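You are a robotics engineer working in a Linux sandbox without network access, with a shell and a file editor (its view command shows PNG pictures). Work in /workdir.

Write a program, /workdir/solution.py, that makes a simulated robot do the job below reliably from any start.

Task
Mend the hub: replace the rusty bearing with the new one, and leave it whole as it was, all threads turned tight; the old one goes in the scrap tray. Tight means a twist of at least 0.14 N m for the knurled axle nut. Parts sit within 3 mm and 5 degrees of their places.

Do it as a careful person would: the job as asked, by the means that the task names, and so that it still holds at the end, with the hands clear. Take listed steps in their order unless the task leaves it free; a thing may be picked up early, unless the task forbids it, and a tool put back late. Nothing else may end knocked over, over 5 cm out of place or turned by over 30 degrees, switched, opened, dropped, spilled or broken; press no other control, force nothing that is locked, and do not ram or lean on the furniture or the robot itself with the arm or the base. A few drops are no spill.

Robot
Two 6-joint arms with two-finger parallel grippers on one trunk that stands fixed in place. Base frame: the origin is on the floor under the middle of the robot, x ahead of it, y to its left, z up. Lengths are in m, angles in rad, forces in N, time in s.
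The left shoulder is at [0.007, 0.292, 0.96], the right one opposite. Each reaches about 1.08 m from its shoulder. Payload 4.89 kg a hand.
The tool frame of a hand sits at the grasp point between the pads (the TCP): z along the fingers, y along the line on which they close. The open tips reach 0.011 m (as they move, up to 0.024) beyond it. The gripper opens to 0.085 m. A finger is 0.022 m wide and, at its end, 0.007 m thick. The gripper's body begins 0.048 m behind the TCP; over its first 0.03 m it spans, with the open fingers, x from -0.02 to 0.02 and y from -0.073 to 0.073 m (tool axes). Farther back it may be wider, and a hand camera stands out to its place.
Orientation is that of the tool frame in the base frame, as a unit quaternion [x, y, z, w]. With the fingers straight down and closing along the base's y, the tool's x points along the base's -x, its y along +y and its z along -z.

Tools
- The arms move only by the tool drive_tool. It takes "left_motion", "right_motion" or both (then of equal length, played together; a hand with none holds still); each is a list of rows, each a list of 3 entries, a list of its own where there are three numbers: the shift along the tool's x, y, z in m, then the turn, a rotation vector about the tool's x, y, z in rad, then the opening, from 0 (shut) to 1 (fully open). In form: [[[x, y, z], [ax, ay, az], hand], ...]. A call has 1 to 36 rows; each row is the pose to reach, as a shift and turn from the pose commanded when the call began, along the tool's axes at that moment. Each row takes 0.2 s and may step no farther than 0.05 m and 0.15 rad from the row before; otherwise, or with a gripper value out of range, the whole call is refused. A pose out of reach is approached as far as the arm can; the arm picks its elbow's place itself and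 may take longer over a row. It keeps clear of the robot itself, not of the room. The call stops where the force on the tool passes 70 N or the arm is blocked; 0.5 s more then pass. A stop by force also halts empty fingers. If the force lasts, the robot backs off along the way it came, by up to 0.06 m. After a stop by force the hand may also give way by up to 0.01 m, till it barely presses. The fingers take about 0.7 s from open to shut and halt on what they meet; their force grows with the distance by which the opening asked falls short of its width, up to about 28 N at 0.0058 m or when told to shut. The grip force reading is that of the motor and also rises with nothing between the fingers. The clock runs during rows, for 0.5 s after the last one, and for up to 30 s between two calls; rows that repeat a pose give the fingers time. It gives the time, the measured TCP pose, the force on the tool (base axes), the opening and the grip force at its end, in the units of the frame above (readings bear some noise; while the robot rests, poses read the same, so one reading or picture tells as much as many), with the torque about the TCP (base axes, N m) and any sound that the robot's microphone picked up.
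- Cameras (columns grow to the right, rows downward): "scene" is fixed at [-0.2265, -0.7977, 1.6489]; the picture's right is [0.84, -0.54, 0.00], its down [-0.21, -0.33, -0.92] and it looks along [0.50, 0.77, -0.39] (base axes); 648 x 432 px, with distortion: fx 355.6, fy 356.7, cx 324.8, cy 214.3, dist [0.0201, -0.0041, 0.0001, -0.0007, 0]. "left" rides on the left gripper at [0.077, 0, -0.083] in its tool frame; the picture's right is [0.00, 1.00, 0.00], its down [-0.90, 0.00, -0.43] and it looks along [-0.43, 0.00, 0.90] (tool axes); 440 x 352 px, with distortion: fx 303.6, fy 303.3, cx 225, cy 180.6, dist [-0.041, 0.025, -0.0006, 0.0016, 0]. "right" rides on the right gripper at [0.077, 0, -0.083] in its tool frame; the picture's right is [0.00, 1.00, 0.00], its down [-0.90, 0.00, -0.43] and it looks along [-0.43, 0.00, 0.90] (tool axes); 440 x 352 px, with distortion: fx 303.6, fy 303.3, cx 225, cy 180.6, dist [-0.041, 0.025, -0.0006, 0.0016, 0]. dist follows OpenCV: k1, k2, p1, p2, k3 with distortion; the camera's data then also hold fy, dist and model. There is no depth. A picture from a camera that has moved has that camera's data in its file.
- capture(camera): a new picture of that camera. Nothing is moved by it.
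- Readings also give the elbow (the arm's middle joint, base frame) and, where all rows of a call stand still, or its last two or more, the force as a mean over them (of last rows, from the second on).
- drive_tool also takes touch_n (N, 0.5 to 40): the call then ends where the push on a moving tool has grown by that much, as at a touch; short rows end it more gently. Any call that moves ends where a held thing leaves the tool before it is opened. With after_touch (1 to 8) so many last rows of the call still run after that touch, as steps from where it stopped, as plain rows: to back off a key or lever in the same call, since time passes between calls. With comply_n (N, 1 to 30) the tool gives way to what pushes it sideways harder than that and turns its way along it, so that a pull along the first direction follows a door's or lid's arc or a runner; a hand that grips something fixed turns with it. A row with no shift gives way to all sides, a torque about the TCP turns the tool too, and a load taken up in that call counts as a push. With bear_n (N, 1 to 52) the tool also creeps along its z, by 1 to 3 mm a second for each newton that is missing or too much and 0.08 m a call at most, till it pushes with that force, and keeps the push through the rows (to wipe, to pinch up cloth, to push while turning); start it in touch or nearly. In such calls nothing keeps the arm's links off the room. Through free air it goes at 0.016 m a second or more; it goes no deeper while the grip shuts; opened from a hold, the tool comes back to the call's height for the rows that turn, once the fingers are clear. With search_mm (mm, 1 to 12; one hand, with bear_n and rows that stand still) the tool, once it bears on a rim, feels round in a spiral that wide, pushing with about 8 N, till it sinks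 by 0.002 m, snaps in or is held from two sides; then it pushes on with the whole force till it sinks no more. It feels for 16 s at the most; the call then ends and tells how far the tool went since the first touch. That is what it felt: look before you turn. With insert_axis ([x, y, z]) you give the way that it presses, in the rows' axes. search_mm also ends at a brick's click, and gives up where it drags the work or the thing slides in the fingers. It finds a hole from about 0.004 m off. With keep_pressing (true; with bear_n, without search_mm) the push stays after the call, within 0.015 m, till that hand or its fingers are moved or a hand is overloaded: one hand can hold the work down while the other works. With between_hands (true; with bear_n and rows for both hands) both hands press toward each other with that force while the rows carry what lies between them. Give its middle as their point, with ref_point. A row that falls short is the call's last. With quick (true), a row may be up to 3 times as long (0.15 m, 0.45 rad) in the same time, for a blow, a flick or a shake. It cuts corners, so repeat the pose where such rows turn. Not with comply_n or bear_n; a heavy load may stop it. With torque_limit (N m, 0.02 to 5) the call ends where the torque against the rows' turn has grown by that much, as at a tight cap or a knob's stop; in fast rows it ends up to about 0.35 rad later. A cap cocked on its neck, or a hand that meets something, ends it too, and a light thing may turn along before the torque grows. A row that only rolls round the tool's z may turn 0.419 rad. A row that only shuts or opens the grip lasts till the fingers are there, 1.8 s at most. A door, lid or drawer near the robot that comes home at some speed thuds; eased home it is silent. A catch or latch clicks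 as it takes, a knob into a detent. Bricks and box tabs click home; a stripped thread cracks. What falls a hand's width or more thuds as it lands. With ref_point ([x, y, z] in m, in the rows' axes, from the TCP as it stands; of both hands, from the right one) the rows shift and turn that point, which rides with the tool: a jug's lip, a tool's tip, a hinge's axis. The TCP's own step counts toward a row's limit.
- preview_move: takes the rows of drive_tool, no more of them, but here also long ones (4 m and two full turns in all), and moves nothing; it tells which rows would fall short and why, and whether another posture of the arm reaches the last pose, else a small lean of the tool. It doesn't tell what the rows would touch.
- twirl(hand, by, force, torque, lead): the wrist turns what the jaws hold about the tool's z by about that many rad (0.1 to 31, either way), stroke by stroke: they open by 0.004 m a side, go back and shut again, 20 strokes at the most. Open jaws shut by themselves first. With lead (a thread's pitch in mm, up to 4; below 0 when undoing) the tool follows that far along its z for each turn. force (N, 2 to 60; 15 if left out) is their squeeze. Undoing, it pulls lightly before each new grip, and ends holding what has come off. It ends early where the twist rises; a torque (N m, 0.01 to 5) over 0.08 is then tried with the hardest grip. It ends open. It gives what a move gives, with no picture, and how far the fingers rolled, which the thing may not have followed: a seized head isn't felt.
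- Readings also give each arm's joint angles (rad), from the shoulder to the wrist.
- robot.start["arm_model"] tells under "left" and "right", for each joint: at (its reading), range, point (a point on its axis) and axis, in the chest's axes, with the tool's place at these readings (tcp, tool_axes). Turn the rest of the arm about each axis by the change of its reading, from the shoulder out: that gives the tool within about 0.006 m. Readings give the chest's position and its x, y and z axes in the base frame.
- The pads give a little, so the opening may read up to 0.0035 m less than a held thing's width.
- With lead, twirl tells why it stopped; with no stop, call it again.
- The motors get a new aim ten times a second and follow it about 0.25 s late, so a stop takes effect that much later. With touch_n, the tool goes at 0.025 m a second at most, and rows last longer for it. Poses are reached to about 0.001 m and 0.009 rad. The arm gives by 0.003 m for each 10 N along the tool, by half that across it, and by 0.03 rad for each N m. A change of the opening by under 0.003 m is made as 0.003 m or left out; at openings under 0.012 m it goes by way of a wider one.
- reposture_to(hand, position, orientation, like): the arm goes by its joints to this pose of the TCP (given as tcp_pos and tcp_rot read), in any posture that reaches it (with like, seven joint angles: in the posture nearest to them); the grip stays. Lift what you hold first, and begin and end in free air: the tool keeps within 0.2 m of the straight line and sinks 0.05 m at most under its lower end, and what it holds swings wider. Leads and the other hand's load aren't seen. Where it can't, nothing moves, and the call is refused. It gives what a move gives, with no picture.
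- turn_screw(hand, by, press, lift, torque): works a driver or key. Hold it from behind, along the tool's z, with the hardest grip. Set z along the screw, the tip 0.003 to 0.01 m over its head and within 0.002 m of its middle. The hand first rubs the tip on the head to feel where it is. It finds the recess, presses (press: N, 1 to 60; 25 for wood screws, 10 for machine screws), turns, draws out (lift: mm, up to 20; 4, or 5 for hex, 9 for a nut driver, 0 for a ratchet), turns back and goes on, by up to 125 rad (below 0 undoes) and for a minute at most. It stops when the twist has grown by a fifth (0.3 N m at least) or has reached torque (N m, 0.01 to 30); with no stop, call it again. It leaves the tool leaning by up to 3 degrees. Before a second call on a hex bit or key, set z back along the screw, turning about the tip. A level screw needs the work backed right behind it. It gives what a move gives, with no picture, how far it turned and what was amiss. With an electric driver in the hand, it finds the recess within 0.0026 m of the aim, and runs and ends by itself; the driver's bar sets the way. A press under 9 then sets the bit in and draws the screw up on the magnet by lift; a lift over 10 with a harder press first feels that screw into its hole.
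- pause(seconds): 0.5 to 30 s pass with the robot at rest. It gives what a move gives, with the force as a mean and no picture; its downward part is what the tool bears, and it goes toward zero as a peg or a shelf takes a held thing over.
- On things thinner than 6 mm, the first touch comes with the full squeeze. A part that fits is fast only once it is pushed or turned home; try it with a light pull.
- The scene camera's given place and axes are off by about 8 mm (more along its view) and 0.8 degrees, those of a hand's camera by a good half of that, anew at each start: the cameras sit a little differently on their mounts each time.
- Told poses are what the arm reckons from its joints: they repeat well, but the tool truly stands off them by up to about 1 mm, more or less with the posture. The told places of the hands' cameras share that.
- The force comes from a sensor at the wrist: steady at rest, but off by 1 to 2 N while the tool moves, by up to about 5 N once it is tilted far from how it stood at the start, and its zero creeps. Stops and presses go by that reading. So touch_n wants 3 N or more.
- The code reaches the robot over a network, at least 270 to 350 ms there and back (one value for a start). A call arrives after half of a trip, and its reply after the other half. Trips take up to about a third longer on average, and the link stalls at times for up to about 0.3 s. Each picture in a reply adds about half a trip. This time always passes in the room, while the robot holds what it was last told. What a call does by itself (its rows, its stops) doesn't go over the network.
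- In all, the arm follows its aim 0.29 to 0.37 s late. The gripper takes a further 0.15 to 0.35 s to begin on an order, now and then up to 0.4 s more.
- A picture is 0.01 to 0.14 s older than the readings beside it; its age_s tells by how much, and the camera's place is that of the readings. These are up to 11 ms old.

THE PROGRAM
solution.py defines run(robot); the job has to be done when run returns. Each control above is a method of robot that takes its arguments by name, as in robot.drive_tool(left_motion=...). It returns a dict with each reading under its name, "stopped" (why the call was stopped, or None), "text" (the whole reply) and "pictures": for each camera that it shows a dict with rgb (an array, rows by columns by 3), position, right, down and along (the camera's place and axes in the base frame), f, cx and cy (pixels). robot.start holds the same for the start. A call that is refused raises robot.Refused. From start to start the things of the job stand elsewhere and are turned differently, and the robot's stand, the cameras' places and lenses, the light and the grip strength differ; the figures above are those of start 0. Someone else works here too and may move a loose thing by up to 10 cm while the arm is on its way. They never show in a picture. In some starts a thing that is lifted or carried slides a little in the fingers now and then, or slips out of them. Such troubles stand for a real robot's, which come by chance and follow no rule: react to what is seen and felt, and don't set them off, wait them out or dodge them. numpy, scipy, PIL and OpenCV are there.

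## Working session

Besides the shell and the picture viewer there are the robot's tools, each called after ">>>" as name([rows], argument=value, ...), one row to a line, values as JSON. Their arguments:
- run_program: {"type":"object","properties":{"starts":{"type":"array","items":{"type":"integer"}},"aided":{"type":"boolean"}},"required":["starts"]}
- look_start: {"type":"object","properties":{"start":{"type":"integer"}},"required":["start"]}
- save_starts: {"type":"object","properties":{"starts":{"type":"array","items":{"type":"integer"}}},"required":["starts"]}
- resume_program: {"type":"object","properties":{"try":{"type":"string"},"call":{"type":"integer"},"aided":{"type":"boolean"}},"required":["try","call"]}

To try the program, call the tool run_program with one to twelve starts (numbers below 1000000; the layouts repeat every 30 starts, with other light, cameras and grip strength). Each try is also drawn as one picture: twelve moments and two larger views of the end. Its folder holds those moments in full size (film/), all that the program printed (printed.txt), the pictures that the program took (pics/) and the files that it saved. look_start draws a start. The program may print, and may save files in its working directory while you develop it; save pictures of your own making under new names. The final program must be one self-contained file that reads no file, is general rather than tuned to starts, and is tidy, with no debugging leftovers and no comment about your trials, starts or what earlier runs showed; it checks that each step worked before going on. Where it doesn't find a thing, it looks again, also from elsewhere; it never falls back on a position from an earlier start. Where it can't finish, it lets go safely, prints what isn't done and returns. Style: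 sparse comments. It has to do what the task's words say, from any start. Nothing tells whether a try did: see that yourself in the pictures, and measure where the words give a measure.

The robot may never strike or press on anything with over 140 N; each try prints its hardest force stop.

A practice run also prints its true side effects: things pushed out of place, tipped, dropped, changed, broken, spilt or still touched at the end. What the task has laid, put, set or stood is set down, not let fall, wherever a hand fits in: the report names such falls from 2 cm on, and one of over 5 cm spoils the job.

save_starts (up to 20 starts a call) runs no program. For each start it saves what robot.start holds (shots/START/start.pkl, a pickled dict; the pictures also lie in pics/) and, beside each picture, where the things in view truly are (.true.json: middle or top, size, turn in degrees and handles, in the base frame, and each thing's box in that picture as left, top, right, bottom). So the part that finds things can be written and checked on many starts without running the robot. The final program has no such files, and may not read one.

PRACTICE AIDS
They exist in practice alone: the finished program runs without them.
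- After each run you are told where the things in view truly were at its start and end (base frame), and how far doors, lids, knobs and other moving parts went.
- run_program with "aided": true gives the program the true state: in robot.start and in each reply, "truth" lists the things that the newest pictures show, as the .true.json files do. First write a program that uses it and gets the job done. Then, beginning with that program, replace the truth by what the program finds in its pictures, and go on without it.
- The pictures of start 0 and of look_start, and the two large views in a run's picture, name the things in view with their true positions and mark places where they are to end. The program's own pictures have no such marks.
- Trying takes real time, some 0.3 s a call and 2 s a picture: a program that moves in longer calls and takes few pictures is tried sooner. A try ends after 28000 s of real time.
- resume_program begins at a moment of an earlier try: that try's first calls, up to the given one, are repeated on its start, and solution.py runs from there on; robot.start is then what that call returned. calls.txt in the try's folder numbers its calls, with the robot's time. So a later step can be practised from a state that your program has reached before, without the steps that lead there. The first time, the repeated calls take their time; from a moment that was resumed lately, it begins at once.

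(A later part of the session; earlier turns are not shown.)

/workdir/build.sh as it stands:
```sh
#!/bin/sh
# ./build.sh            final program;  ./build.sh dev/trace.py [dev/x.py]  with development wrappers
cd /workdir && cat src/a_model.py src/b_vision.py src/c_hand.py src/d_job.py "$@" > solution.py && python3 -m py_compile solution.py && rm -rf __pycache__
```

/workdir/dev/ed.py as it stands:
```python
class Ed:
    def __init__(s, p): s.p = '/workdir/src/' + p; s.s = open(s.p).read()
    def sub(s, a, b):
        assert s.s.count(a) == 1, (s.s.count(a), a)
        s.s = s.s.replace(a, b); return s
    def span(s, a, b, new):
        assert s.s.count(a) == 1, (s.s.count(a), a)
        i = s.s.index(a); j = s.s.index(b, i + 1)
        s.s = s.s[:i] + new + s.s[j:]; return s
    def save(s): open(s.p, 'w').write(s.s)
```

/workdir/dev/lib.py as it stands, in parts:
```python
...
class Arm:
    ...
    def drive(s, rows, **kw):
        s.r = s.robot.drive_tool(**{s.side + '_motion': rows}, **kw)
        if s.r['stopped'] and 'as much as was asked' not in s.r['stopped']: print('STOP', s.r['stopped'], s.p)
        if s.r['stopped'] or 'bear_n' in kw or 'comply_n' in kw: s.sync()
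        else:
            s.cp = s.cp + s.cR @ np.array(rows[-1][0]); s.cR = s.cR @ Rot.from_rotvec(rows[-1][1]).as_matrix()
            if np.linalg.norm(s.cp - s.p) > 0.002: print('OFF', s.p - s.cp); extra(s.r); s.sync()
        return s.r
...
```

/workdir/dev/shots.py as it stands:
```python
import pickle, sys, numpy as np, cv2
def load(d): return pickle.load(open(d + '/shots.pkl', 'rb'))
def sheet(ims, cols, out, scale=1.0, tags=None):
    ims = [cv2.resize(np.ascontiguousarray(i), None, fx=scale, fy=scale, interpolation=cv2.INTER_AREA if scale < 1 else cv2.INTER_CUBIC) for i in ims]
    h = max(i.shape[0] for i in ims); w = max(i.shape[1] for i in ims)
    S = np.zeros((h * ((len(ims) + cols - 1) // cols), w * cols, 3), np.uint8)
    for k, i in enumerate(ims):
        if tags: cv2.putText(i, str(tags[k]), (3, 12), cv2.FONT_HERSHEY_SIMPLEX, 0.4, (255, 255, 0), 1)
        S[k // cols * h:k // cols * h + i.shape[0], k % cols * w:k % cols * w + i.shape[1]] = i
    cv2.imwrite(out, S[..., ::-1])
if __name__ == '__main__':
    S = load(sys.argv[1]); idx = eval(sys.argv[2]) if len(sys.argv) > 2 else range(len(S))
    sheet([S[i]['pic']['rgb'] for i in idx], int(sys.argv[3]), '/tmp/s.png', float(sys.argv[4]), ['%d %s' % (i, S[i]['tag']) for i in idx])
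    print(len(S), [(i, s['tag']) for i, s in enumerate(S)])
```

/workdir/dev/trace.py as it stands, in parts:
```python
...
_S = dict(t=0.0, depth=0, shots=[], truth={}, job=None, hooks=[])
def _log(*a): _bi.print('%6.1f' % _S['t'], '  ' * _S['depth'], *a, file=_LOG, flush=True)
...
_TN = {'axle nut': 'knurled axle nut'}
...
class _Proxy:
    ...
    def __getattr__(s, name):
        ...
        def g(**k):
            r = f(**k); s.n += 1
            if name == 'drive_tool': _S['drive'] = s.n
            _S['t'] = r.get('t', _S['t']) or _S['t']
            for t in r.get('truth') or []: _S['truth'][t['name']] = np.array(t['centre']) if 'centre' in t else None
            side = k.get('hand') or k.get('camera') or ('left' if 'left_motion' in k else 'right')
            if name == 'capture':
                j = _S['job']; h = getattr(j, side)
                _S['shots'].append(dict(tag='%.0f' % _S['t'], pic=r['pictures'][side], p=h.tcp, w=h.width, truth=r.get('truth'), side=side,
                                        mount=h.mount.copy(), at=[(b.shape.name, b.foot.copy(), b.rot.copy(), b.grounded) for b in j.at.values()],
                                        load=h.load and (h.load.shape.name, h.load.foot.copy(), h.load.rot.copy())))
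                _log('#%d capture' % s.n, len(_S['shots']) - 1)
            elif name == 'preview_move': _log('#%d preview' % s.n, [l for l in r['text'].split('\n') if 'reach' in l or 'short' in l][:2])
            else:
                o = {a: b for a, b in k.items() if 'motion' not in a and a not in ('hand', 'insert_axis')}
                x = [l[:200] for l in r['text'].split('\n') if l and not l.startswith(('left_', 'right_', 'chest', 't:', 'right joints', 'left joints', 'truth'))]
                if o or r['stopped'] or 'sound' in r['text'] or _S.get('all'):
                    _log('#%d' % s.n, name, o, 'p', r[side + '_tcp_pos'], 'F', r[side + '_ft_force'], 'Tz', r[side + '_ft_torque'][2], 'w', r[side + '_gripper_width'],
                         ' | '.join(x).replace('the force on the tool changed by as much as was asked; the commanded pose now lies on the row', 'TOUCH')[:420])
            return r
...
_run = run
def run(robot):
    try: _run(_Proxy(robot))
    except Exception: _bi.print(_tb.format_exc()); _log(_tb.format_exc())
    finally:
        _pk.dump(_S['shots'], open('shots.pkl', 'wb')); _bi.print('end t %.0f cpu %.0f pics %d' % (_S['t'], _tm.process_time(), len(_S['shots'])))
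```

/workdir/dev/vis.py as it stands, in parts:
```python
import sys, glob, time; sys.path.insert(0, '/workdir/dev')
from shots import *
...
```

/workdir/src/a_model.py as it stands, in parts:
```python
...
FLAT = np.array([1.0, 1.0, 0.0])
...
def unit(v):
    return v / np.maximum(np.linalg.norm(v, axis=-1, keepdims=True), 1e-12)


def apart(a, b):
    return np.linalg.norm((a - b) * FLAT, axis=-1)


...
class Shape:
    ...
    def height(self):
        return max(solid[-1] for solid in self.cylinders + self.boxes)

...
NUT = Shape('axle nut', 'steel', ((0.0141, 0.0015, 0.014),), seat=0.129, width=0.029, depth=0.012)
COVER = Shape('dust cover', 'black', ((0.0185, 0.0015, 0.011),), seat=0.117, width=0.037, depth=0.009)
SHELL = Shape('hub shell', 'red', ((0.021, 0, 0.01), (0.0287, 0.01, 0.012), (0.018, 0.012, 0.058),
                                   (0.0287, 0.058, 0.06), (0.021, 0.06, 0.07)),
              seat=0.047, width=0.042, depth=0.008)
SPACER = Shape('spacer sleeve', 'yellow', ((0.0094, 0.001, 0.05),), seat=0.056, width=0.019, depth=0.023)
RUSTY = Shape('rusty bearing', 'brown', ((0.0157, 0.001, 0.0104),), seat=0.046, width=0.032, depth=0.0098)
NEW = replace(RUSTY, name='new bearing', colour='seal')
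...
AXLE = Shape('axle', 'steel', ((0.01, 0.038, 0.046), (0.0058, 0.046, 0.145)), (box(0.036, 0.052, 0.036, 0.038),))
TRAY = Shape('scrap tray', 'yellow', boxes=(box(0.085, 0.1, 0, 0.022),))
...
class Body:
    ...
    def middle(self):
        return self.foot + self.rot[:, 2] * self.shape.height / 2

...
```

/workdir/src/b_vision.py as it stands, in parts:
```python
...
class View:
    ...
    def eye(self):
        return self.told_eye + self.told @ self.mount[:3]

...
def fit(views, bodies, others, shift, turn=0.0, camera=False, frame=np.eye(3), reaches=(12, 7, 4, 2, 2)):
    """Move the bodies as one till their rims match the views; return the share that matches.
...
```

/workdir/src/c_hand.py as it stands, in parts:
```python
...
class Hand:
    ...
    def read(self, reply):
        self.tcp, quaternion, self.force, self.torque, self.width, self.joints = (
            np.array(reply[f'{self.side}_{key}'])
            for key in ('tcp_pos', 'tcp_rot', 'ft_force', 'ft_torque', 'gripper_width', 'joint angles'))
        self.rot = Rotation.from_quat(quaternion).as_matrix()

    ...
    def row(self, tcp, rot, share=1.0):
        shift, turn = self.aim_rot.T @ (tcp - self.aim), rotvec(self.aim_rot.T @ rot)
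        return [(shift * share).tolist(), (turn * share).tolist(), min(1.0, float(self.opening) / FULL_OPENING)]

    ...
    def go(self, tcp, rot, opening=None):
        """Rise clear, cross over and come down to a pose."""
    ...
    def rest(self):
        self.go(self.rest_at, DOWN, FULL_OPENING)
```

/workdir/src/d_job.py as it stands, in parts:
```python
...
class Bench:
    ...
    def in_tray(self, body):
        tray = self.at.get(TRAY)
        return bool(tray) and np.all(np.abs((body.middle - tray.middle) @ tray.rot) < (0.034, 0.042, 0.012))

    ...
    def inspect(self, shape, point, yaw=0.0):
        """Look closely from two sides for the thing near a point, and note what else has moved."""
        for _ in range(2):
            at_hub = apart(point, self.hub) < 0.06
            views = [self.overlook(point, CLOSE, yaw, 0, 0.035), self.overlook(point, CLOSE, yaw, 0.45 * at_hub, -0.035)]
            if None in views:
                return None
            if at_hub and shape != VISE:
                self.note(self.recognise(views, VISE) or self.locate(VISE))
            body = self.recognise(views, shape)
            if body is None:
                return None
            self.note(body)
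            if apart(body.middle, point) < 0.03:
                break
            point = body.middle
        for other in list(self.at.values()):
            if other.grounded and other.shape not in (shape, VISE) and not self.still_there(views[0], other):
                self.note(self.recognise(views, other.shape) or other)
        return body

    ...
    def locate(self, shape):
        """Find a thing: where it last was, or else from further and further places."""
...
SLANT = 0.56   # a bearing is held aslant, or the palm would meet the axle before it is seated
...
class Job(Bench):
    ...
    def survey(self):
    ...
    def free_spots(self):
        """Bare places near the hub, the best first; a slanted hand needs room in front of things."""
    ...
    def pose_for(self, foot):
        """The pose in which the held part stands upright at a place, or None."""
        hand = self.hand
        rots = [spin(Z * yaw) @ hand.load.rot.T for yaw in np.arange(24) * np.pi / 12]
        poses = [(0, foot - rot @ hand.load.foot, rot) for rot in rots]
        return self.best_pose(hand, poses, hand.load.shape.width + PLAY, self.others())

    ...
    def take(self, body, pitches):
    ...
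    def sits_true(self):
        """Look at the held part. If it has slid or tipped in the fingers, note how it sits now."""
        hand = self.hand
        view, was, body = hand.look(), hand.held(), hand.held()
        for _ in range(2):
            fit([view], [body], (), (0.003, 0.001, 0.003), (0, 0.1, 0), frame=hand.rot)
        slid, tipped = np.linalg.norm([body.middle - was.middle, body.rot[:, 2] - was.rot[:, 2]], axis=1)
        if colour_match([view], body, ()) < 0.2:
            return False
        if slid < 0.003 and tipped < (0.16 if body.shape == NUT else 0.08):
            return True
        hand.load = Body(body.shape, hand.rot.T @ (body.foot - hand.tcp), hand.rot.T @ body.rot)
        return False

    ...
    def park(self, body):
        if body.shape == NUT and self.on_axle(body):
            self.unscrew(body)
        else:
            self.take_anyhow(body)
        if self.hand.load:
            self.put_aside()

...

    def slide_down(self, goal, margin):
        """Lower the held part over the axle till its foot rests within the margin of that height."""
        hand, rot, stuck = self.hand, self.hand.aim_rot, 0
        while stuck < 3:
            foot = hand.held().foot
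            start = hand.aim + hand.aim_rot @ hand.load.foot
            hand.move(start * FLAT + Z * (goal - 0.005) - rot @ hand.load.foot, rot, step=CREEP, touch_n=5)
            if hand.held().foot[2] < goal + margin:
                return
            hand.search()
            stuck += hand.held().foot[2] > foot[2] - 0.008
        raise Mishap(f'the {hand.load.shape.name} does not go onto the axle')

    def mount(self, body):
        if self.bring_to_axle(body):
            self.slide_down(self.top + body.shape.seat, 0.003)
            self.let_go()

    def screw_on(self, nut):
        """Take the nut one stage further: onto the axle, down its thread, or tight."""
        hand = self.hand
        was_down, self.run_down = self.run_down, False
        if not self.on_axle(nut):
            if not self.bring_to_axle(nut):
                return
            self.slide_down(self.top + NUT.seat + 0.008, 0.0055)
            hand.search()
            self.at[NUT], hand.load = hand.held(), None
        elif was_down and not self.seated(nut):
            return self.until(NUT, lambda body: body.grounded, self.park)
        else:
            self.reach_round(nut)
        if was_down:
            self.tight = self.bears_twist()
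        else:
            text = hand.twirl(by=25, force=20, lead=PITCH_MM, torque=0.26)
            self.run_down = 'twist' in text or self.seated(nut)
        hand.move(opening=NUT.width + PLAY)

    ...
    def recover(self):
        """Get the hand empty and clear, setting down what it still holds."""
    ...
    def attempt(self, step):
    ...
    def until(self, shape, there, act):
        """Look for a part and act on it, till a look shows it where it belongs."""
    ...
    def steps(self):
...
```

```bash
cd /workdir && sed -n 93,101p runs/019_start45/calls.txt; awk '$1>395 && $1<405' runs/019_start45/log.txt | cut -c1-200; for d in runs/019_start{32,49,54,59}; do grep -A12 "bring_to_axle <new" $d/log.txt >/dev/null; awk '/until new bearing/,/until spacer/' $d/log.txt | grep -o "w 0.03[0-9]*" | tr '\n' ' '; echo; done; ls runs/01[1-5]_*/ | head -30; grep -h -i -B3 -A3 "left the tool" runs/01[1-4]*/log.txt runs/01[0-4]*/printed.txt 2>/dev/null | cut -c1-220 | head -70
```

```text
93 342.7 s drive_tool
94 396.1 s twirl
95 398.1 s drive_tool
96 398.4 s preview_move
97 401.7 s drive_tool
98 403.6 s drive_tool
99 405.3 s drive_tool
100 406.4 s drive_tool
101 408.8 s drive_tool
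 396.1        #94 twirl {'by': -25, 'force': 30, 'lead': -1.75} p [0.6404, -0.1105, 1.0205] F [-0.6, 0.0, -0.4] Tz -0.02 w 0.0288 fingers rolled: -12.392 | strokes: 5 | stopped: it has come off its th
 396.1        lift_off
 398.1          #95 drive_tool {'touch_n': 9} p [0.6398, -0.1104, 1.0337] F [-0.8, 0.3, -0.9] Tz -0.02 w 0.0288 
 398.1      put_aside
 398.1        set_down [ 0.5201 -0.0406  0.8501]
 398.1          pose_for [ 0.5201 -0.0406  0.8501]
 398.1            #96 preview ['every row is in reach']
 398.1          = pose_for ([ 0.5201 -0.0407  0.8763], R(z=[-0.  0. -1.] y=[-0.08  1.    0.  ])) cpu 0.0
 403.6          #98 drive_tool {} p [0.5824, -0.0773, 1.0331] F [-0.6, -0.5, 0.3] Tz -0.02 w 0.0 stopped in row 6 (right hand): the held thing left the tool; the commanded pose is now the measured one
 403.6        ! set_down Mishap the axle nut slipped
 403.6      ! put_aside Mishap the axle nut slipped
 403.6    ! park Mishap the axle nut slipped
 403.6    PRINT Setback: the axle nut slipped.
 403.6    recover
w 0.0312 w 0.0312 w 0.0312 
w 0.0308 w 0.0308 w 0.0308 w 0.0308 w 0.0308 w 0.0308 
w 0.0308 w 0.0308 w 0.0308 w 0.0308 w 0.0308 w 0.0308 
w 0.032 w 0.0316 w 0.0316 w 0.0316 w 0.0316 w 0.0316 w 0.0316 w 0.0316 
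runs/011_start14/:
calls.txt
film.png
printed.txt
solution.py

runs/011_start15/:
calls.txt
film.png
printed.txt
solution.py

runs/011_start44/:
calls.txt
film.png
printed.txt
solution.py

runs/011_start45/:
calls.txt
film.png
printed.txt
solution.py

runs/011_start74/:
calls.txt
film.png
printed.txt
solution.py

grip rusty t 410.8 p [0.6339, -0.1102, 0.9192] q [-0.002, 0.961, -0.001, 0.275] F [0.5, 1.2, 1.3] T [-0.21, 0.14, -0.12] w 0.0321 g 36.6
down rusty slide 0.0025
pick new t 446.2 p [0.6561, 0.065, 0.8764] q [-0.001, 0.961, -0.001, 0.276] F [0.7, 1.4, 0.8] T [-0.23, 0.13, -0.14] w 0.0313 g 36.3
STOP stopped in row 4 (right hand): the held thing left the tool; the commanded pose is now the measured one [0.6551 0.0648 1.0338]
LOST new (array([0.011, 0.164, 0.855]), 0)
pick new t 468.3 p [0.6452, 0.0539, 0.8757] q [0.0, 0.961, -0.001, 0.277] F [0.3, 0.6, 0.9] T [-0.13, 0.07, -0.08] w 0.0313 g 35.9
push new 0.9847 False
--
th 0.58 d 3 yaw -167.0 touch 0.8483 w 0.0313 0.0313 g 37.0 rel [3.6 0.  4.7] tilt 0
th 0 d 11 yaw -167.0 touch 0.8481 w 0.0313 0.0313 g 36.8 rel [11.1 -0.3  5.7] tilt 0
th 0.5 d 5 yaw -166.0 touch 0.8484 w 0.0308 0.0308 g 36.8 rel [4.  0.  5.1] tilt 0
STOP stopped in row 3 (right hand): the held thing left the tool; the commanded pose is now the measured one [0.657  0.0643 0.9958]
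th 0.58 d 1 yaw -165.0 touch 0.8486 w 0.0308 0.0 g 36.8 rel [   0.4    4.7 -115.3] tilt 0
th 0.5 d 3 yaw -170.0 touch 0.8484 w 0.0316 0.0316 g 36.9 rel [2.7 0.1 4.3] tilt 0
th 0 d 11 yaw -170.0 touch 0.8483 w 0.0313 0.0313 g 36.6 rel [11.2  0.1  5. ] tilt 0
STOP stopped in row 3 (right hand): the held thing left the tool; the commanded pose is now the measured one [0.6513 0.0692 0.996 ]
th 0.58 d 5 yaw -169.0 touch 0.8486 w 0.0313 0.0 g 36.7 rel [   5.1    1.8 -115.5] tilt 0
STOP stopped in row 3 (right hand): the held thing left the tool; the commanded pose is now the measured one [0.6574 0.0707 0.9961]
th 0.5 d 1 yaw -165.0 touch 0.8485 w 0.0308 0.0 g 36.5 rel [   3.1    0.3 -115.4] tilt 0
th 0.58 d 3 yaw -165.0 touch 0.8487 w 0.0308 0.0308 g 37.4 rel [2.7 0.2 4. ] tilt 0
th 0.5 d 5 yaw -165.0 touch 0.8484 w 0.0308 0.0308 g 36.6 rel [ 4.8 -0.4  4. ] tilt 0
--
th 0.58 d 3 yaw 48.0 touch 0.8494 w 0.0312 0.0312 g 43.1 rel [ 3.  -0.9  3.4] tilt 0
th 0 d 11 yaw 47.0 touch 0.8492 w 0.0312 0.0312 g 43.8 rel [10.7  0.   3.8] tilt 0
STOP stopped in row 3 (right hand): the held thing left the tool; the commanded pose is now the measured one [0.6248 0.0567 0.9968]
th 0.5 d 5 yaw 46.0 touch 0.8493 w 0.0312 0.0 g 44.0 rel [  38.7    1.3 -116.1] tilt 180
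th 0.58 d 1 yaw 120.0 touch 0.8494 w 0.032 0.032 g 43.7 rel [ 0.1 -0.4  4.5] tilt 180
th 0.5 d 3 yaw 120.0 touch 0.8493 w 0.032 0.032 g 44.1 rel [ 4.  -0.6  3.6] tilt 180
--
R th 0.55 step 0.005 moved [-1. -1.] tilt 0 w 0.0307 0.0307 h 0.12 dz 0.0
R th 0.55 step 0.04 moved [1. 0.] tilt 0 w 0.0307 0.0307 h 0.12 dz 0.2
R th 0 step 0.04 moved [1. 0.] tilt 0 w 0.0307 0.0307 h 0.12 dz 0.1
STOP stopped in row 12 (right hand): the held thing left the tool; the commanded pose is now the measured one [0.627  0.047  0.9317]
R th 0.55 step 0.005 moved [ 0. -1.] tilt 0 w 0.0307 0.0 h 0.055 dz None
R th 0.55 step 0.04 moved [ 3. -5.] tilt 0 w 0.032 0.032 h 0.12 dz -0.1
--
R th 0.55 step 0.04 moved [0. 0.] tilt 0 w 0.0308 0.0308 h 0.121 dz -0.1
R th 0 step 0.04 moved [0. 0.] tilt 0 w 0.0308 0.0308 h 0.12 dz 0.2
R th 0.55 step 0.005 moved [0. 0.] tilt 0 w 0.0308 0.0308 h 0.12 dz 0.0
STOP stopped in row 3 (right hand): the held thing left the tool; the commanded pose is now the measured one [0.6306 0.0567 0.996 ]
R th 0.55 step 0.04 moved [1. 0.] tilt 0 w 0.0308 0.0 h 0.12 dz None
--
R th 0.55 step 0.04 moved [0. 0.] tilt 0 w 0.0308 0.0308 h 0.12 dz 0.2
R th 0 step 0.04 moved [0. 1.] tilt 0 w 0.0308 0.0308 h 0.12 dz 0.0
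R th 0.55 step 0.005 moved [0. 0.] tilt 0 w 0.0308 0.0308 h 0.119 dz 0.0
STOP stopped in row 3 (right hand): the held thing left the tool; the commanded pose is now the measured one [0.6584 0.0662 0.9024]
R th 0.55 step 0.04 moved [1. 0.] tilt 0 w 0.0308 0.0308 h 0.12 dz 7.0
R th 0 step 0.04 moved [43.  1.] tilt 0 w 0.0308 0.0308 h 0.12 dz -0.1
R th 0.55 step 0.005 moved [1. 0.] tilt 0 w 0.0308 0.0308 h 0.12 dz 3.6
--
R th 0 step 0.04 moved [0. 1.] tilt 0 w 0.0308 0.0308 h 0.12 dz 0.0
R th 0.55 step 0.005 moved [0. 0.] tilt 0 w 0.0308 0.0308 h 0.12 dz 0.1
R th 0.55 step 0.04 moved [0. 0.] tilt 0 w 0.0308 0.0308 h 0.12 dz 1.5
STOP stopped in row 3 (right hand): the held thing left the tool; the commanded pose is now the measured one [0.7083 0.068  0.8847]
R th 0 step 0.04 moved [0. 0.] tilt 0 w 0.0308 0.0308 h 0.12 dz 9.8
R th 0.55 step 0.005 moved [-1. -3.] tilt 0 w 0.0308 0.0308 h 0.12 dz -0.2
R th 0.55 step 0.04 moved [0. 0.] tilt 0 w 0.0308 0.0308 h 0.12 dz 0.1
```

```bash
cd /workdir && python3 - <<'E'
import sys; sys.path.insert(0,'/workdir/dev')
from ed import Ed
e=Ed('d_job.py')
e.sub('''        for _ in range(2):
            fit([view], [body], (), (0.003, 0.001, 0.003), (0, 0.1, 0), frame=hand.rot)
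''','''        fit([view], [body], (), (0.003, 0.001, 0.003), (0, 0.1, 0), frame=hand.rot)
''')
e.sub("if slid < 0.003 and tipped","if slid < 0.0045 and tipped")
e.sub("def slide_down(self, goal, margin):","def slide_down(self, goal):")
e.sub('"""Lower the held part over the axle till its foot rests within the margin of that height."""','"""Lower the held part over the axle till its foot rests at about that height."""')
e.sub("< goal + margin:","< goal + 0.0055:")
e.sub("self.slide_down(self.top + body.shape.seat, 0.003)","self.slide_down(self.top + body.shape.seat)")
e.sub("self.slide_down(self.top + NUT.seat + 0.008, 0.0055)","self.slide_down(self.top + NUT.seat + 0.008)")
e.save()
p='dev/trace.py'; s=open(p).read()
s=s.replace("pic=r['pictures'][side], p=h.tcp","pic={**r['pictures'][side], 'rgb': cv2.imencode('.png', r['pictures'][side]['rgb'])[1]}, p=h.tcp")
s=s.replace("_pk.dump(_S['shots'], open('shots.pkl', 'wb'));","[_pk.dump(_S['shots'][k:k + 100], open('shots%02d.pkl' % (k // 100), 'wb')) for k in range(0, len(_S['shots']), 100)];")
s=s.replace("_S['truth'][t['name']] = np.array(t['centre']) if 'centre' in t else None","_S['truth'][t['name']] = np.array(t['centre']) if 'centre' in t else None; _S.setdefault('full', {})[t['name']] = (_S['t'], t)")
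s=s.replace("    try: _run(_Proxy(robot))","    try: globals().get('_experiment', _run)(_Proxy(robot))")
open(p,'w').write(s)
p='dev/shots.py'; s=open(p).read()
s=s.replace("def load(d): return pickle.load(open(d + '/shots.pkl', 'rb'))","""import glob
def load(d):
    S = [s for f in sorted(glob.glob(d + '/shots*.pkl')) for s in pickle.load(open(f, 'rb'))]
    for s in S:
        if s['pic']['rgb'].ndim < 3: s['pic']['rgb'] = cv2.imdecode(s['pic']['rgb'], 1)
    return S""")
open(p,'w').write(s)
E
cat > dev/drops.py <<'E'
def _experiment(robot):
    job = Job(robot); hand = job.right
    rng = np.random.default_rng(int(robot.start['right_tcp_pos'][0] * 1e4 + robot.start['pictures']['right']['f'] * 100))
    job.survey(); steps = job.steps(); out = open('drops.txt', 'w')
    def trials(shapes, count):
        shapes = list(shapes)
        for k in range(count):
            if not shapes: return
            shape = shapes[k % len(shapes)]
            try:
                job.until(shape, lambda b: b.grounded, job.park)
                if not job.attempt(lambda: job.take(job.at[shape], (SLANT,) if shape in (NEW, RUSTY) else (0,))): continue
                pose = job.pose_for(job.hub + Z * (AXLE.height + 0.012))
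                if not job.attempt(lambda: hand.go(*pose)): continue
            except Failure as e:
                _bi.print('SKIP', shape.name, e, file=out, flush=True); shapes.remove(shape); job.recover(); continue
            spot = job.at[TRAY].foot if shape == RUSTY else next(job.free_spots())
            way = unit((spot - job.hub) * FLAT); v = rng.choice([0.2, 0.03]); d = rng.uniform(0.02, 0.12)
            n = max(1, int(round(d / (v * 0.2)))); rows = []
            for i in range(1, n + 4):
                hand.opening = 0 if i < n else shape.width + 0.008
                rows.append(hand.row(hand.aim + way * v * 0.2 * i, hand.aim_rot))
            at = job.hub + way * d; hand.load = None; hand.drive(rows[-36:]); t0 = _S['t']
            job.at[shape] = Body(shape, at, np.eye(3), True)
            _log('DROP', shape.name, v, d)
            robot.pause(seconds=2); job.recover()
            res = ''
            try:
                b = job.locate(shape); res = 'found moved %.3f z %.3f tilt %.2f G%d' % (apart(b.middle, at), b.middle[2] - job.top, b.tilt, b.grounded)
                tr = _S['full'].get(_TN.get(shape.name, shape.name)); res += ' | true %s tilt %s' % (np.array(tr[1]['centre']) - job.hub, tr[1].get('tilt'))
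                if not b.grounded or apart(b.middle, job.hub) > 0.2 or job.in_tray(b):
                    job.attempt(lambda: job.park(b)); job.until(shape, lambda b: b.grounded, job.park); res += ' | restood'
                    tr = _S['full'].get(_TN.get(shape.name, shape.name)); res += ' tilt %s' % tr[1].get('tilt')
            except Failure as e:
                tr = _S['full'].get(_TN.get(shape.name, shape.name))
                res += ' FAIL %s | last true t %.0f %s tilt %s' % (e, tr[0], np.array(tr[1]['centre']) - job.hub, tr[1].get('tilt')); shapes.remove(shape); job.recover()
                if 'not found' in str(e): job.at.pop(shape, None)
            _bi.print('%5.0f %-14s v %.2f d %.3f' % (t0, shape.name, v, d), res, file=out, flush=True)
    for s in steps[:2]: job.until(*s[1:])
    trials((NUT, COVER), 10)
    for s in steps[2:4]: job.until(*s[1:])
    job.until(RUSTY, lambda b: b.grounded, job.park)
    trials((SHELL, SPACER, NEW, RUSTY), 16)
    job.hand.rest()
E
cat > dev/quiet.py <<'E'
def print(*a): _log('PRINT', *a)
E
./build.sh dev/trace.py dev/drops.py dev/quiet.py
```

```text
(no output)
```

>>> run_program(starts=[61,63,65,70,76,81], aided=true)

```text
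start 61: the program ran to its end; ended at 1836 s after 874 calls; force stops 0; side effects: hb sleeve on the floor; hb shell on the floor; hb dust on the floor; hb worn was dropped, not set down; hb nut was dropped, not set down; hb shell was dropped, not set down; picture: runs/020_start61/film.png
truly, at the start (base frame, m): new bearing middle [0.58, 0.028, 0.855], turned 132.0 degrees; hub shell middle [0.59, -0.11, 0.932], turned -90.0 degrees; dust cover middle [0.59, -0.11, 0.972], turned -90.0 degrees; knurled axle nut middle [0.59, -0.11, 0.986], turned -90.0 degrees; scrap top [0.63, -0.3, 0.854], turned -90.0 degrees; scrap tray middle [0.63, -0.3, 0.861], turned -90.0 degrees; axle vise middle [0.59, -0.11, 0.922], turned -90.0 degrees; tumble dryer water tank middle [0.463, 0.079, 0.768], slid to 0.0 (shut 0.0, open 0.2); leaflet middle [0.849, -0.202, 0.978], turned -89.0 degrees; foot pump pedal middle [0.4, -0.59, 0.867], turned to -0.0 degrees (shut 0.0, open 24.0)
truly, at the end (base frame, m): new bearing middle [0.534, -0.11, 0.862], turned 136.0 degrees; hub shell middle [0.309, 0.144, 0.029], turned -165.0 degrees; dust cover middle [0.213, 0.126, 0.006], turned 36.0 degrees; knurled axle nut middle [0.525, -0.144, 0.857], turned 1.0 degrees; rusty bearing middle [0.61, -0.179, 0.862], turned -62.0 degrees; scrap top [0.63, -0.3, 0.854], turned -90.0 degrees; foot pump pedal middle [0.4, -0.59, 0.867], turned to -0.0 degrees (shut 0.0, open 24.0)
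truly, parts that move: tumble dryer water tank slides from 0 (shut) to 200 (open) mm: 0 at the start, 0 to 0 on the way, 0 at the end; foot pump pedal turns from 0 (shut) to 24 (open) degrees: -0 at the start, -0 to -0 on the way, -0 at the end; tumble dryer program dial turns from 0 (shut) to 315 (open) degrees: -0 at the start, -0 to -0 on the way, -0 at the end; tumble dryer door turns from 0 (shut) to 130 (open) degrees: 0 at the start, 0 to 0 on the way, 0 at the end; tumble dryer power button slides from 0 (shut) to 2 (open) mm: -0 at the start, -0 to -0 on the way, -0 at the end; tumble dryer start button slides from 0 (shut) to 2 (open) mm: -0 at the start, -0 to -0 on the way, -0 at the end; washing machine start button slides from 0 (shut) to 2 (open) mm: -0 at the start, -0 to -0 on the way, -0 at the end
end t 1836 cpu 146 pics 251

start 63: the program ran to its end; ended at 1470 s after 727 calls; force stops 0; side effects: hb dust on the floor; hb nut on the floor; hb nut was dropped, not set down; hb shell was dropped, not set down; picture: runs/020_start63/film.png
truly, at the start (base frame, m): new bearing middle [0.62, -0.166, 0.855], turned -62.0 degrees; hub shell middle [0.74, -0.16, 0.932], turned -90.0 degrees; dust cover middle [0.74, -0.16, 0.972], turned -90.0 degrees; knurled axle nut middle [0.74, -0.16, 0.986], turned -90.0 degrees; scrap top [0.78, -0.35, 0.854], turned -90.0 degrees; scrap tray middle [0.78, -0.35, 0.861], turned -90.0 degrees; foot pump pedal middle [0.55, -0.64, 0.867], turned to -0.0 degrees (shut 0.0, open 24.0); axle vise middle [0.74, -0.16, 0.922], turned -90.0 degrees; tumble dryer start button middle [0.539, -0.415, 0.76], slid to -0.0 (shut 0.0, open 0.002); tumble dryer power button middle [0.539, -0.31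, 0.76], slid to -0.0 (shut 0.0, open 0.002)
truly, at the end (base frame, m): new bearing middle [0.62, -0.166, 0.855], turned -62.0 degrees; spacer sleeve middle [0.663, -0.246, 0.875], turned -91.0 degrees; hub shell middle [0.75, -0.02, 0.885], turned -67.0 degrees; rusty bearing middle [0.611, -0.08, 0.855], turned -90.0 degrees; scrap top [0.78, -0.35, 0.854], turned -90.0 degrees; axle vise middle [0.74, -0.16, 0.922], turned -90.0 degrees; scrap tray middle [0.78, -0.35, 0.861], turned -90.0 degrees; tumble dryer program dial middle [0.531, -0.155, 0.776], turned to -0.0 degrees (shut 0.0, open 315.0); tumble dryer power button middle [0.539, -0.31, 0.76], slid to -0.0 (shut 0.0, open 0.002); leaflet middle [0.977, -0.254, 0.978], turned -89.0 degrees; tumble dryer water tank middle [0.613, 0.029, 0.768], slid to 0.0 (shut 0.0, open 0.2); tumble dryer start button middle [0.539, -0.415, 0.76], slid to -0.0 (shut 0.0, open 0.002)
truly, parts that move: foot pump pedal turns from 0 (shut) to 24 (open) degrees: -0 at the start, -0 to -0 on the way, -0 at the end; tumble dryer start button slides from 0 (shut) to 2 (open) mm: -0 at the start, -0 to -0 on the way, -0 at the end; tumble dryer power button slides from 0 (shut) to 2 (open) mm: -0 at the start, -0 to -0 on the way, -0 at the end; tumble dryer program dial turns from 0 (shut) to 315 (open) degrees: -0 at the start, -0 to -0 on the way, -0 at the end; tumble dryer water tank slides from 0 (shut) to 200 (open) mm: 0 at the start, 0 to 0 on the way, 0 at the end; washing machine start button slides from 0 (shut) to 2 (open) mm: -0 at the start, -0 to -0 on the way, -0 at the end; washing machine power button slides from 0 (shut) to 2 (open) mm: -0 at the start, -0 to -0 on the way, -0 at the end
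Traceback (most recent call last):
  File "solution.py", line 1265, in run
    try: globals().get('_experiment', _run)(_Proxy(robot))
         ~~~~~~~~~~~~~~~~~~~~~~~~~~~~~~~~~~^^^^^^^^^^^^^^^
  File "solution.py", line 1311, in _experiment
    trials((SHELL, SPACER, NEW, RUSTY), 16)
    ~~~~~~^^^^^^^^^^^^^^^^^^^^^^^^^^^^^^^^^
  File "solution.py", line 1298, in trials
    tr = _S['full'].get(_TN.get(shape.name, shape.name)); res += ' | true %s tilt %s' % (np.array(tr[1]['centre']) - job.hub, tr[1].get('tilt'))
                                                                                                  ~~^^^
TypeError: 'NoneType' object is not subscriptable

end t 1469 cpu 148 pics 231

start 65: the program ran to its end; ended at 2241 s after 1119 calls; force stops 0; side effects: hb bearing on the floor; hb shell on the floor; hb nut on the floor; hb worn was dropped, not set down; hb nut was dropped, not set down; hb shell was dropped, not set down; picture: runs/020_start65/film.png
truly, at the start (base frame, m): new bearing middle [0.688, -0.002, 0.855], turned 151.0 degrees; hub shell middle [0.69, -0.11, 0.932], turned -90.0 degrees; dust cover middle [0.69, -0.11, 0.972], turned -90.0 degrees; knurled axle nut middle [0.69, -0.11, 0.986], turned -90.0 degrees; scrap top [0.73, -0.3, 0.854], turned -90.0 degrees; scrap tray middle [0.73, -0.3, 0.861], turned -90.0 degrees; foot pump pedal middle [0.5, -0.59, 0.867], turned to -0.0 degrees (shut 0.0, open 24.0); axle vise middle [0.69, -0.11, 0.922], turned -90.0 degrees; tumble dryer start button middle [0.489, -0.365, 0.76], slid to -0.0 (shut 0.0, open 0.002); leaflet middle [0.891, -0.192, 0.978], turned -89.0 degrees; tumble dryer power button middle [0.489, -0.26, 0.76], slid to -0.0 (shut 0.0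, open 0.002); tumble dryer water tank middle [0.563, 0.079, 0.768], slid to 0.0 (shut 0.0, open 0.2)
truly, at the end (base frame, m): new bearing middle [0.182, -0.216, 0.005], turned 79.0 degrees; spacer sleeve middle [0.562, -0.115, 0.859], turned -119.0 degrees; hub shell middle [0.076, -0.265, 0.028], turned -102.0 degrees; dust cover middle [0.61, -0.246, 0.856], turned 11.0 degrees; rusty bearing middle [0.79, -0.103, 0.864], turned -157.0 degrees; scrap top [0.732, -0.316, 0.854], turned -92.0 degrees; foot pump pedal middle [0.5, -0.59, 0.867], turned to -0.0 degrees (shut 0.0, open 24.0)
truly, parts that move: foot pump pedal turns from 0 (shut) to 24 (open) degrees: -0 at the start, -0 to -0 on the way, -0 at the end; tumble dryer start button slides from 0 (shut) to 2 (open) mm: -0 at the start, -0 to -0 on the way, -0 at the end; tumble dryer power button slides from 0 (shut) to 2 (open) mm: -0 at the start, -0 to -0 on the way, -0 at the end; tumble dryer water tank slides from 0 (shut) to 200 (open) mm: 0 at the start, 0 to 0 on the way, 0 at the end; tumble dryer program dial turns from 0 (shut) to 315 (open) degrees: -0 at the start, -0 to -0 on the way, -0 at the end; tumble dryer door turns from 0 (shut) to 130 (open) degrees: 0 at the start, 0 to 0 on the way, 0 at the end; washing machine start button slides from 0 (shut) to 2 (open) mm: -0 at the start, -0 to -0 on the way, -0 at the end; washing machine power button slides from 0 (shut) to 2 (open) mm: -0 at the start, -0 to -0 on the way, -0 at the end
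end t 2241 cpu 98 pics 273

start 70: the program ran to its end; ended at 2003 s after 994 calls; force stops 0; side effects: hb bearing on the floor; hb shell on the floor; hb nut on the floor; hb scrap was pushed out of place; hb worn was dropped, not set down; picture: runs/020_start70/film.png
truly, at the start (base frame, m): new bearing middle [0.577, -0.106, 0.855], turned -165.0 degrees; hub shell middle [0.59, -0.21, 0.932], turned -90.0 degrees; dust cover middle [0.59, -0.21, 0.972], turned -90.0 degrees; knurled axle nut middle [0.59, -0.21, 0.986], turned -90.0 degrees; scrap top [0.63, -0.4, 0.854], turned -90.0 degrees; tumble dryer water tank middle [0.463, -0.022, 0.768], slid to 0.0 (shut 0.0, open 0.2); axle vise middle [0.59, -0.21, 0.922], turned -90.0 degrees; scrap tray middle [0.63, -0.4, 0.861], turned -90.0 degrees
truly, at the end (base frame, m): 
truly, parts that move: tumble dryer water tank slides from 0 (shut) to 200 (open) mm: 0 at the start, 0 to 0 on the way, 0 at the end; tumble dryer program dial turns from 0 (shut) to 315 (open) degrees: -0 at the start, -0 to -0 on the way, -0 at the end; tumble dryer power button slides from 0 (shut) to 2 (open) mm: -0 at the start, -0 to -0 on the way, -0 at the end; tumble dryer start button slides from 0 (shut) to 2 (open) mm: -0 at the start, -0 to -0 on the way, -0 at the end; foot pump pedal turns from 0 (shut) to 24 (open) degrees: -0 at the start, -0 to -0 on the way, -0 at the end; tumble dryer door turns from 0 (shut) to 130 (open) degrees: 0 at the start, 0 to 0 on the way, 0 at the end; washing machine start button slides from 0 (shut) to 2 (open) mm: -0 at the start, -0 to -0 on the way, -0 at the end; washing machine power button slides from 0 (shut) to 2 (open) mm: -0 at the start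, -0 to -0 on the way, -0 at the end
end t 2003 cpu 75 pics 250

start 76: the program ran to its end; ended at 2331 s after 1097 calls; force stops 0; side effects: hb shell on the floor; hb dust on the floor; hb worn was dropped, not set down; hb nut was dropped, not set down; hb shell was dropped, not set down; picture: runs/020_start76/film.png
truly, at the start (base frame, m): new bearing middle [0.586, 0.0, 0.855], turned 109.0 degrees; hub shell middle [0.54, -0.16, 0.932], turned -90.0 degrees; dust cover middle [0.54, -0.16, 0.972], turned -90.0 degrees; knurled axle nut middle [0.54, -0.16, 0.986], turned -90.0 degrees; scrap top [0.58, -0.35, 0.854], turned -90.0 degrees; scrap tray middle [0.58, -0.35, 0.861], turned -90.0 degrees; axle vise middle [0.54, -0.16, 0.922], turned -90.0 degrees; leaflet middle [0.78, -0.255, 0.978], turned -88.0 degrees
truly, at the end (base frame, m): new bearing middle [0.517, -0.091, 0.865], turned -171.0 degrees; spacer sleeve middle [0.601, -0.126, 0.866], turned -47.0 degrees; knurled axle nut middle [0.457, -0.257, 0.865], turned 162.0 degrees; rusty bearing middle [0.563, -0.227, 0.863], turned -98.0 degrees; scrap top [0.58, -0.35, 0.854], turned -90.0 degrees; foot pump pedal middle [0.35, -0.64, 0.867], turned to -0.0 degrees (shut 0.0, open 24.0); scrap tray middle [0.58, -0.35, 0.861], turned -90.0 degrees; tumble dryer start button middle [0.339, -0.415, 0.76], slid to -0.0 (shut 0.0, open 0.002)
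truly, parts that move: tumble dryer program dial turns from 0 (shut) to 315 (open) degrees: -0 at the start, -0 to -0 on the way, -0 at the end; tumble dryer water tank slides from 0 (shut) to 200 (open) mm: 0 at the start, 0 to 0 on the way, 0 at the end; tumble dryer power button slides from 0 (shut) to 2 (open) mm: -0 at the start, -0 to -0 on the way, -0 at the end; tumble dryer door turns from 0 (shut) to 130 (open) degrees: 0 at the start, 0 to 0 on the way, 0 at the end; washing machine start button slides from 0 (shut) to 2 (open) mm: -0 at the start, -0 to -0 on the way, -0 at the end; tumble dryer start button slides from 0 (shut) to 2 (open) mm: -0 at the start, -0 to -0 on the way, -0 at the end; washing machine power button slides from 0 (shut) to 2 (open) mm: -0 at the start, -0 to -0 on the way, -0 at the end; foot pump pedal turns from 0 (shut) to 24 (open) degrees: -0 at the start, -0 to -0 on the way, -0 at the end
end t 2331 cpu 362 pics 344

start 81: the program ran to its end; ended at 1333 s after 664 calls; force stops 0; side effects: none; picture: runs/020_start81/film.png
truly, at the start (base frame, m): new bearing middle [0.769, 0.025, 0.855], turned -47.0 degrees; hub shell middle [0.74, -0.11, 0.932], turned -90.0 degrees; dust cover middle [0.74, -0.11, 0.972], turned -90.0 degrees; knurled axle nut middle [0.74, -0.11, 0.986], turned -90.0 degrees; scrap top [0.78, -0.3, 0.854], turned -90.0 degrees; foot pump pedal middle [0.55, -0.59, 0.867], turned to -0.0 degrees (shut 0.0, open 24.0); tumble dryer start button middle [0.539, -0.365, 0.76], slid to -0.0 (shut 0.0, open 0.002); tumble dryer power button middle [0.539, -0.26, 0.76], slid to -0.0 (shut 0.0, open 0.002); scrap tray middle [0.78, -0.3, 0.861], turned -90.0 degrees
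truly, at the end (base frame, m): new bearing middle [0.769, 0.025, 0.855], turned -47.0 degrees; spacer sleeve middle [0.74, -0.11, 0.931], turned -90.0 degrees; hub shell middle [0.621, -0.19, 0.885], turned -90.0 degrees; dust cover middle [0.603, -0.1, 0.856], turned 13.0 degrees; rusty bearing middle [0.74, -0.11, 0.901], turned -90.0 degrees; scrap top [0.78, -0.3, 0.854], turned -90.0 degrees; axle vise middle [0.74, -0.11, 0.922], turned -90.0 degrees; scrap tray middle [0.78, -0.3, 0.861], turned -90.0 degrees; tumble dryer program dial middle [0.531, -0.105, 0.776], turned to -0.0 degrees (shut 0.0, open 315.0); leaflet middle [0.961, -0.207, 0.978], turned -88.0 degrees; tumble dryer water tank middle [0.613, 0.078, 0.768], slid to 0.0 (shut 0.0, open 0.2)
truly, parts that move: foot pump pedal turns from 0 (shut) to 24 (open) degrees: -0 at the start, -0 to -0 on the way, -0 at the end; tumble dryer start button slides from 0 (shut) to 2 (open) mm: -0 at the start, -0 to -0 on the way, -0 at the end; tumble dryer power button slides from 0 (shut) to 2 (open) mm: -0 at the start, -0 to -0 on the way, -0 at the end; tumble dryer program dial turns from 0 (shut) to 315 (open) degrees: -0 at the start, -0 to -0 on the way, -0 at the end; tumble dryer water tank slides from 0 (shut) to 200 (open) mm: 0 at the start, 0 to 0 on the way, 0 at the end; tumble dryer door turns from 0 (shut) to 130 (open) degrees: 0 at the start, 0 to 0 on the way, 0 at the end; washing machine start button slides from 0 (shut) to 2 (open) mm: -0 at the start, -0 to -0 on the way, -0 at the end; washing machine power button slides from 0 (shut) to 2 (open) mm: -0 at the start, -0 to -0 on the way, -0 at the end
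Traceback (most recent call last):
  File "solution.py", line 1265, in run
    try: globals().get('_experiment', _run)(_Proxy(robot))
         ~~~~~~~~~~~~~~~~~~~~~~~~~~~~~~~~~~^^^^^^^^^^^^^^^
  File "solution.py", line 1309, in _experiment
    for s in steps[2:4]: job.until(*s[1:])
                         ~~~~~~~~~^^^^^^^^
  File "solution.py", line 1258, in _uu
    return _u(self, shape, *a)
  File "solution.py", line 1210, in g
    try: r = f(self, *a, **k)
             ~^^^^^^^^^^^^^^^
  File "solution.py", line 1137, in until
    self.attempt(step)
    ~~~~~~~~~~~~^^^^^^
  File "solution.py", line 1118, in attempt
    step()
    ~~~~^^
  File "solution.py", line 1133, in step
    act(body)
    ~~~^^^^^^
  File "solution.py", line 1210, in g
    try: r = f(self, *a, **k)
             ~^^^^^^^^^^^^^^^
  File "solution.py", line 991, in park
    self.take_anyhow(body)
    ~~~~~~~~~~~~~~~~^^^^^^
  File "solution.py", line 981, in take_anyhow
    return self.take(body, (SLANT,) if shape in (RUSTY, NEW) else (0,))
           ~~~~~~~~~^^^^^^^^^^^^^^^^^^^^^^^^^^^^^^^^^^^^^^^^^^^^^^^^^^^
  File "solution.py", line 1210, in g
    try: r = f(self, *a, **k)
             ~^^^^^^^^^^^^^^^
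  File "solution.py", line 914, in take
    self.reach_round(body, pitches)
    ~~~~~~~~~~~~~~~~^^^^^^^^^^^^^^^
  File "solution.py", line 1210, in g
    try: r = f(self, *a, **k)
             ~^^^^^^^^^^^^^^^
  File "solution.py", line 893, in reach_round
    raise Failure(f'there is no way to grip the {shape.name}')
<run_path>.Failure: there is no way to grip the spacer sleeve

end t 1333 cpu 70 pics 203
```

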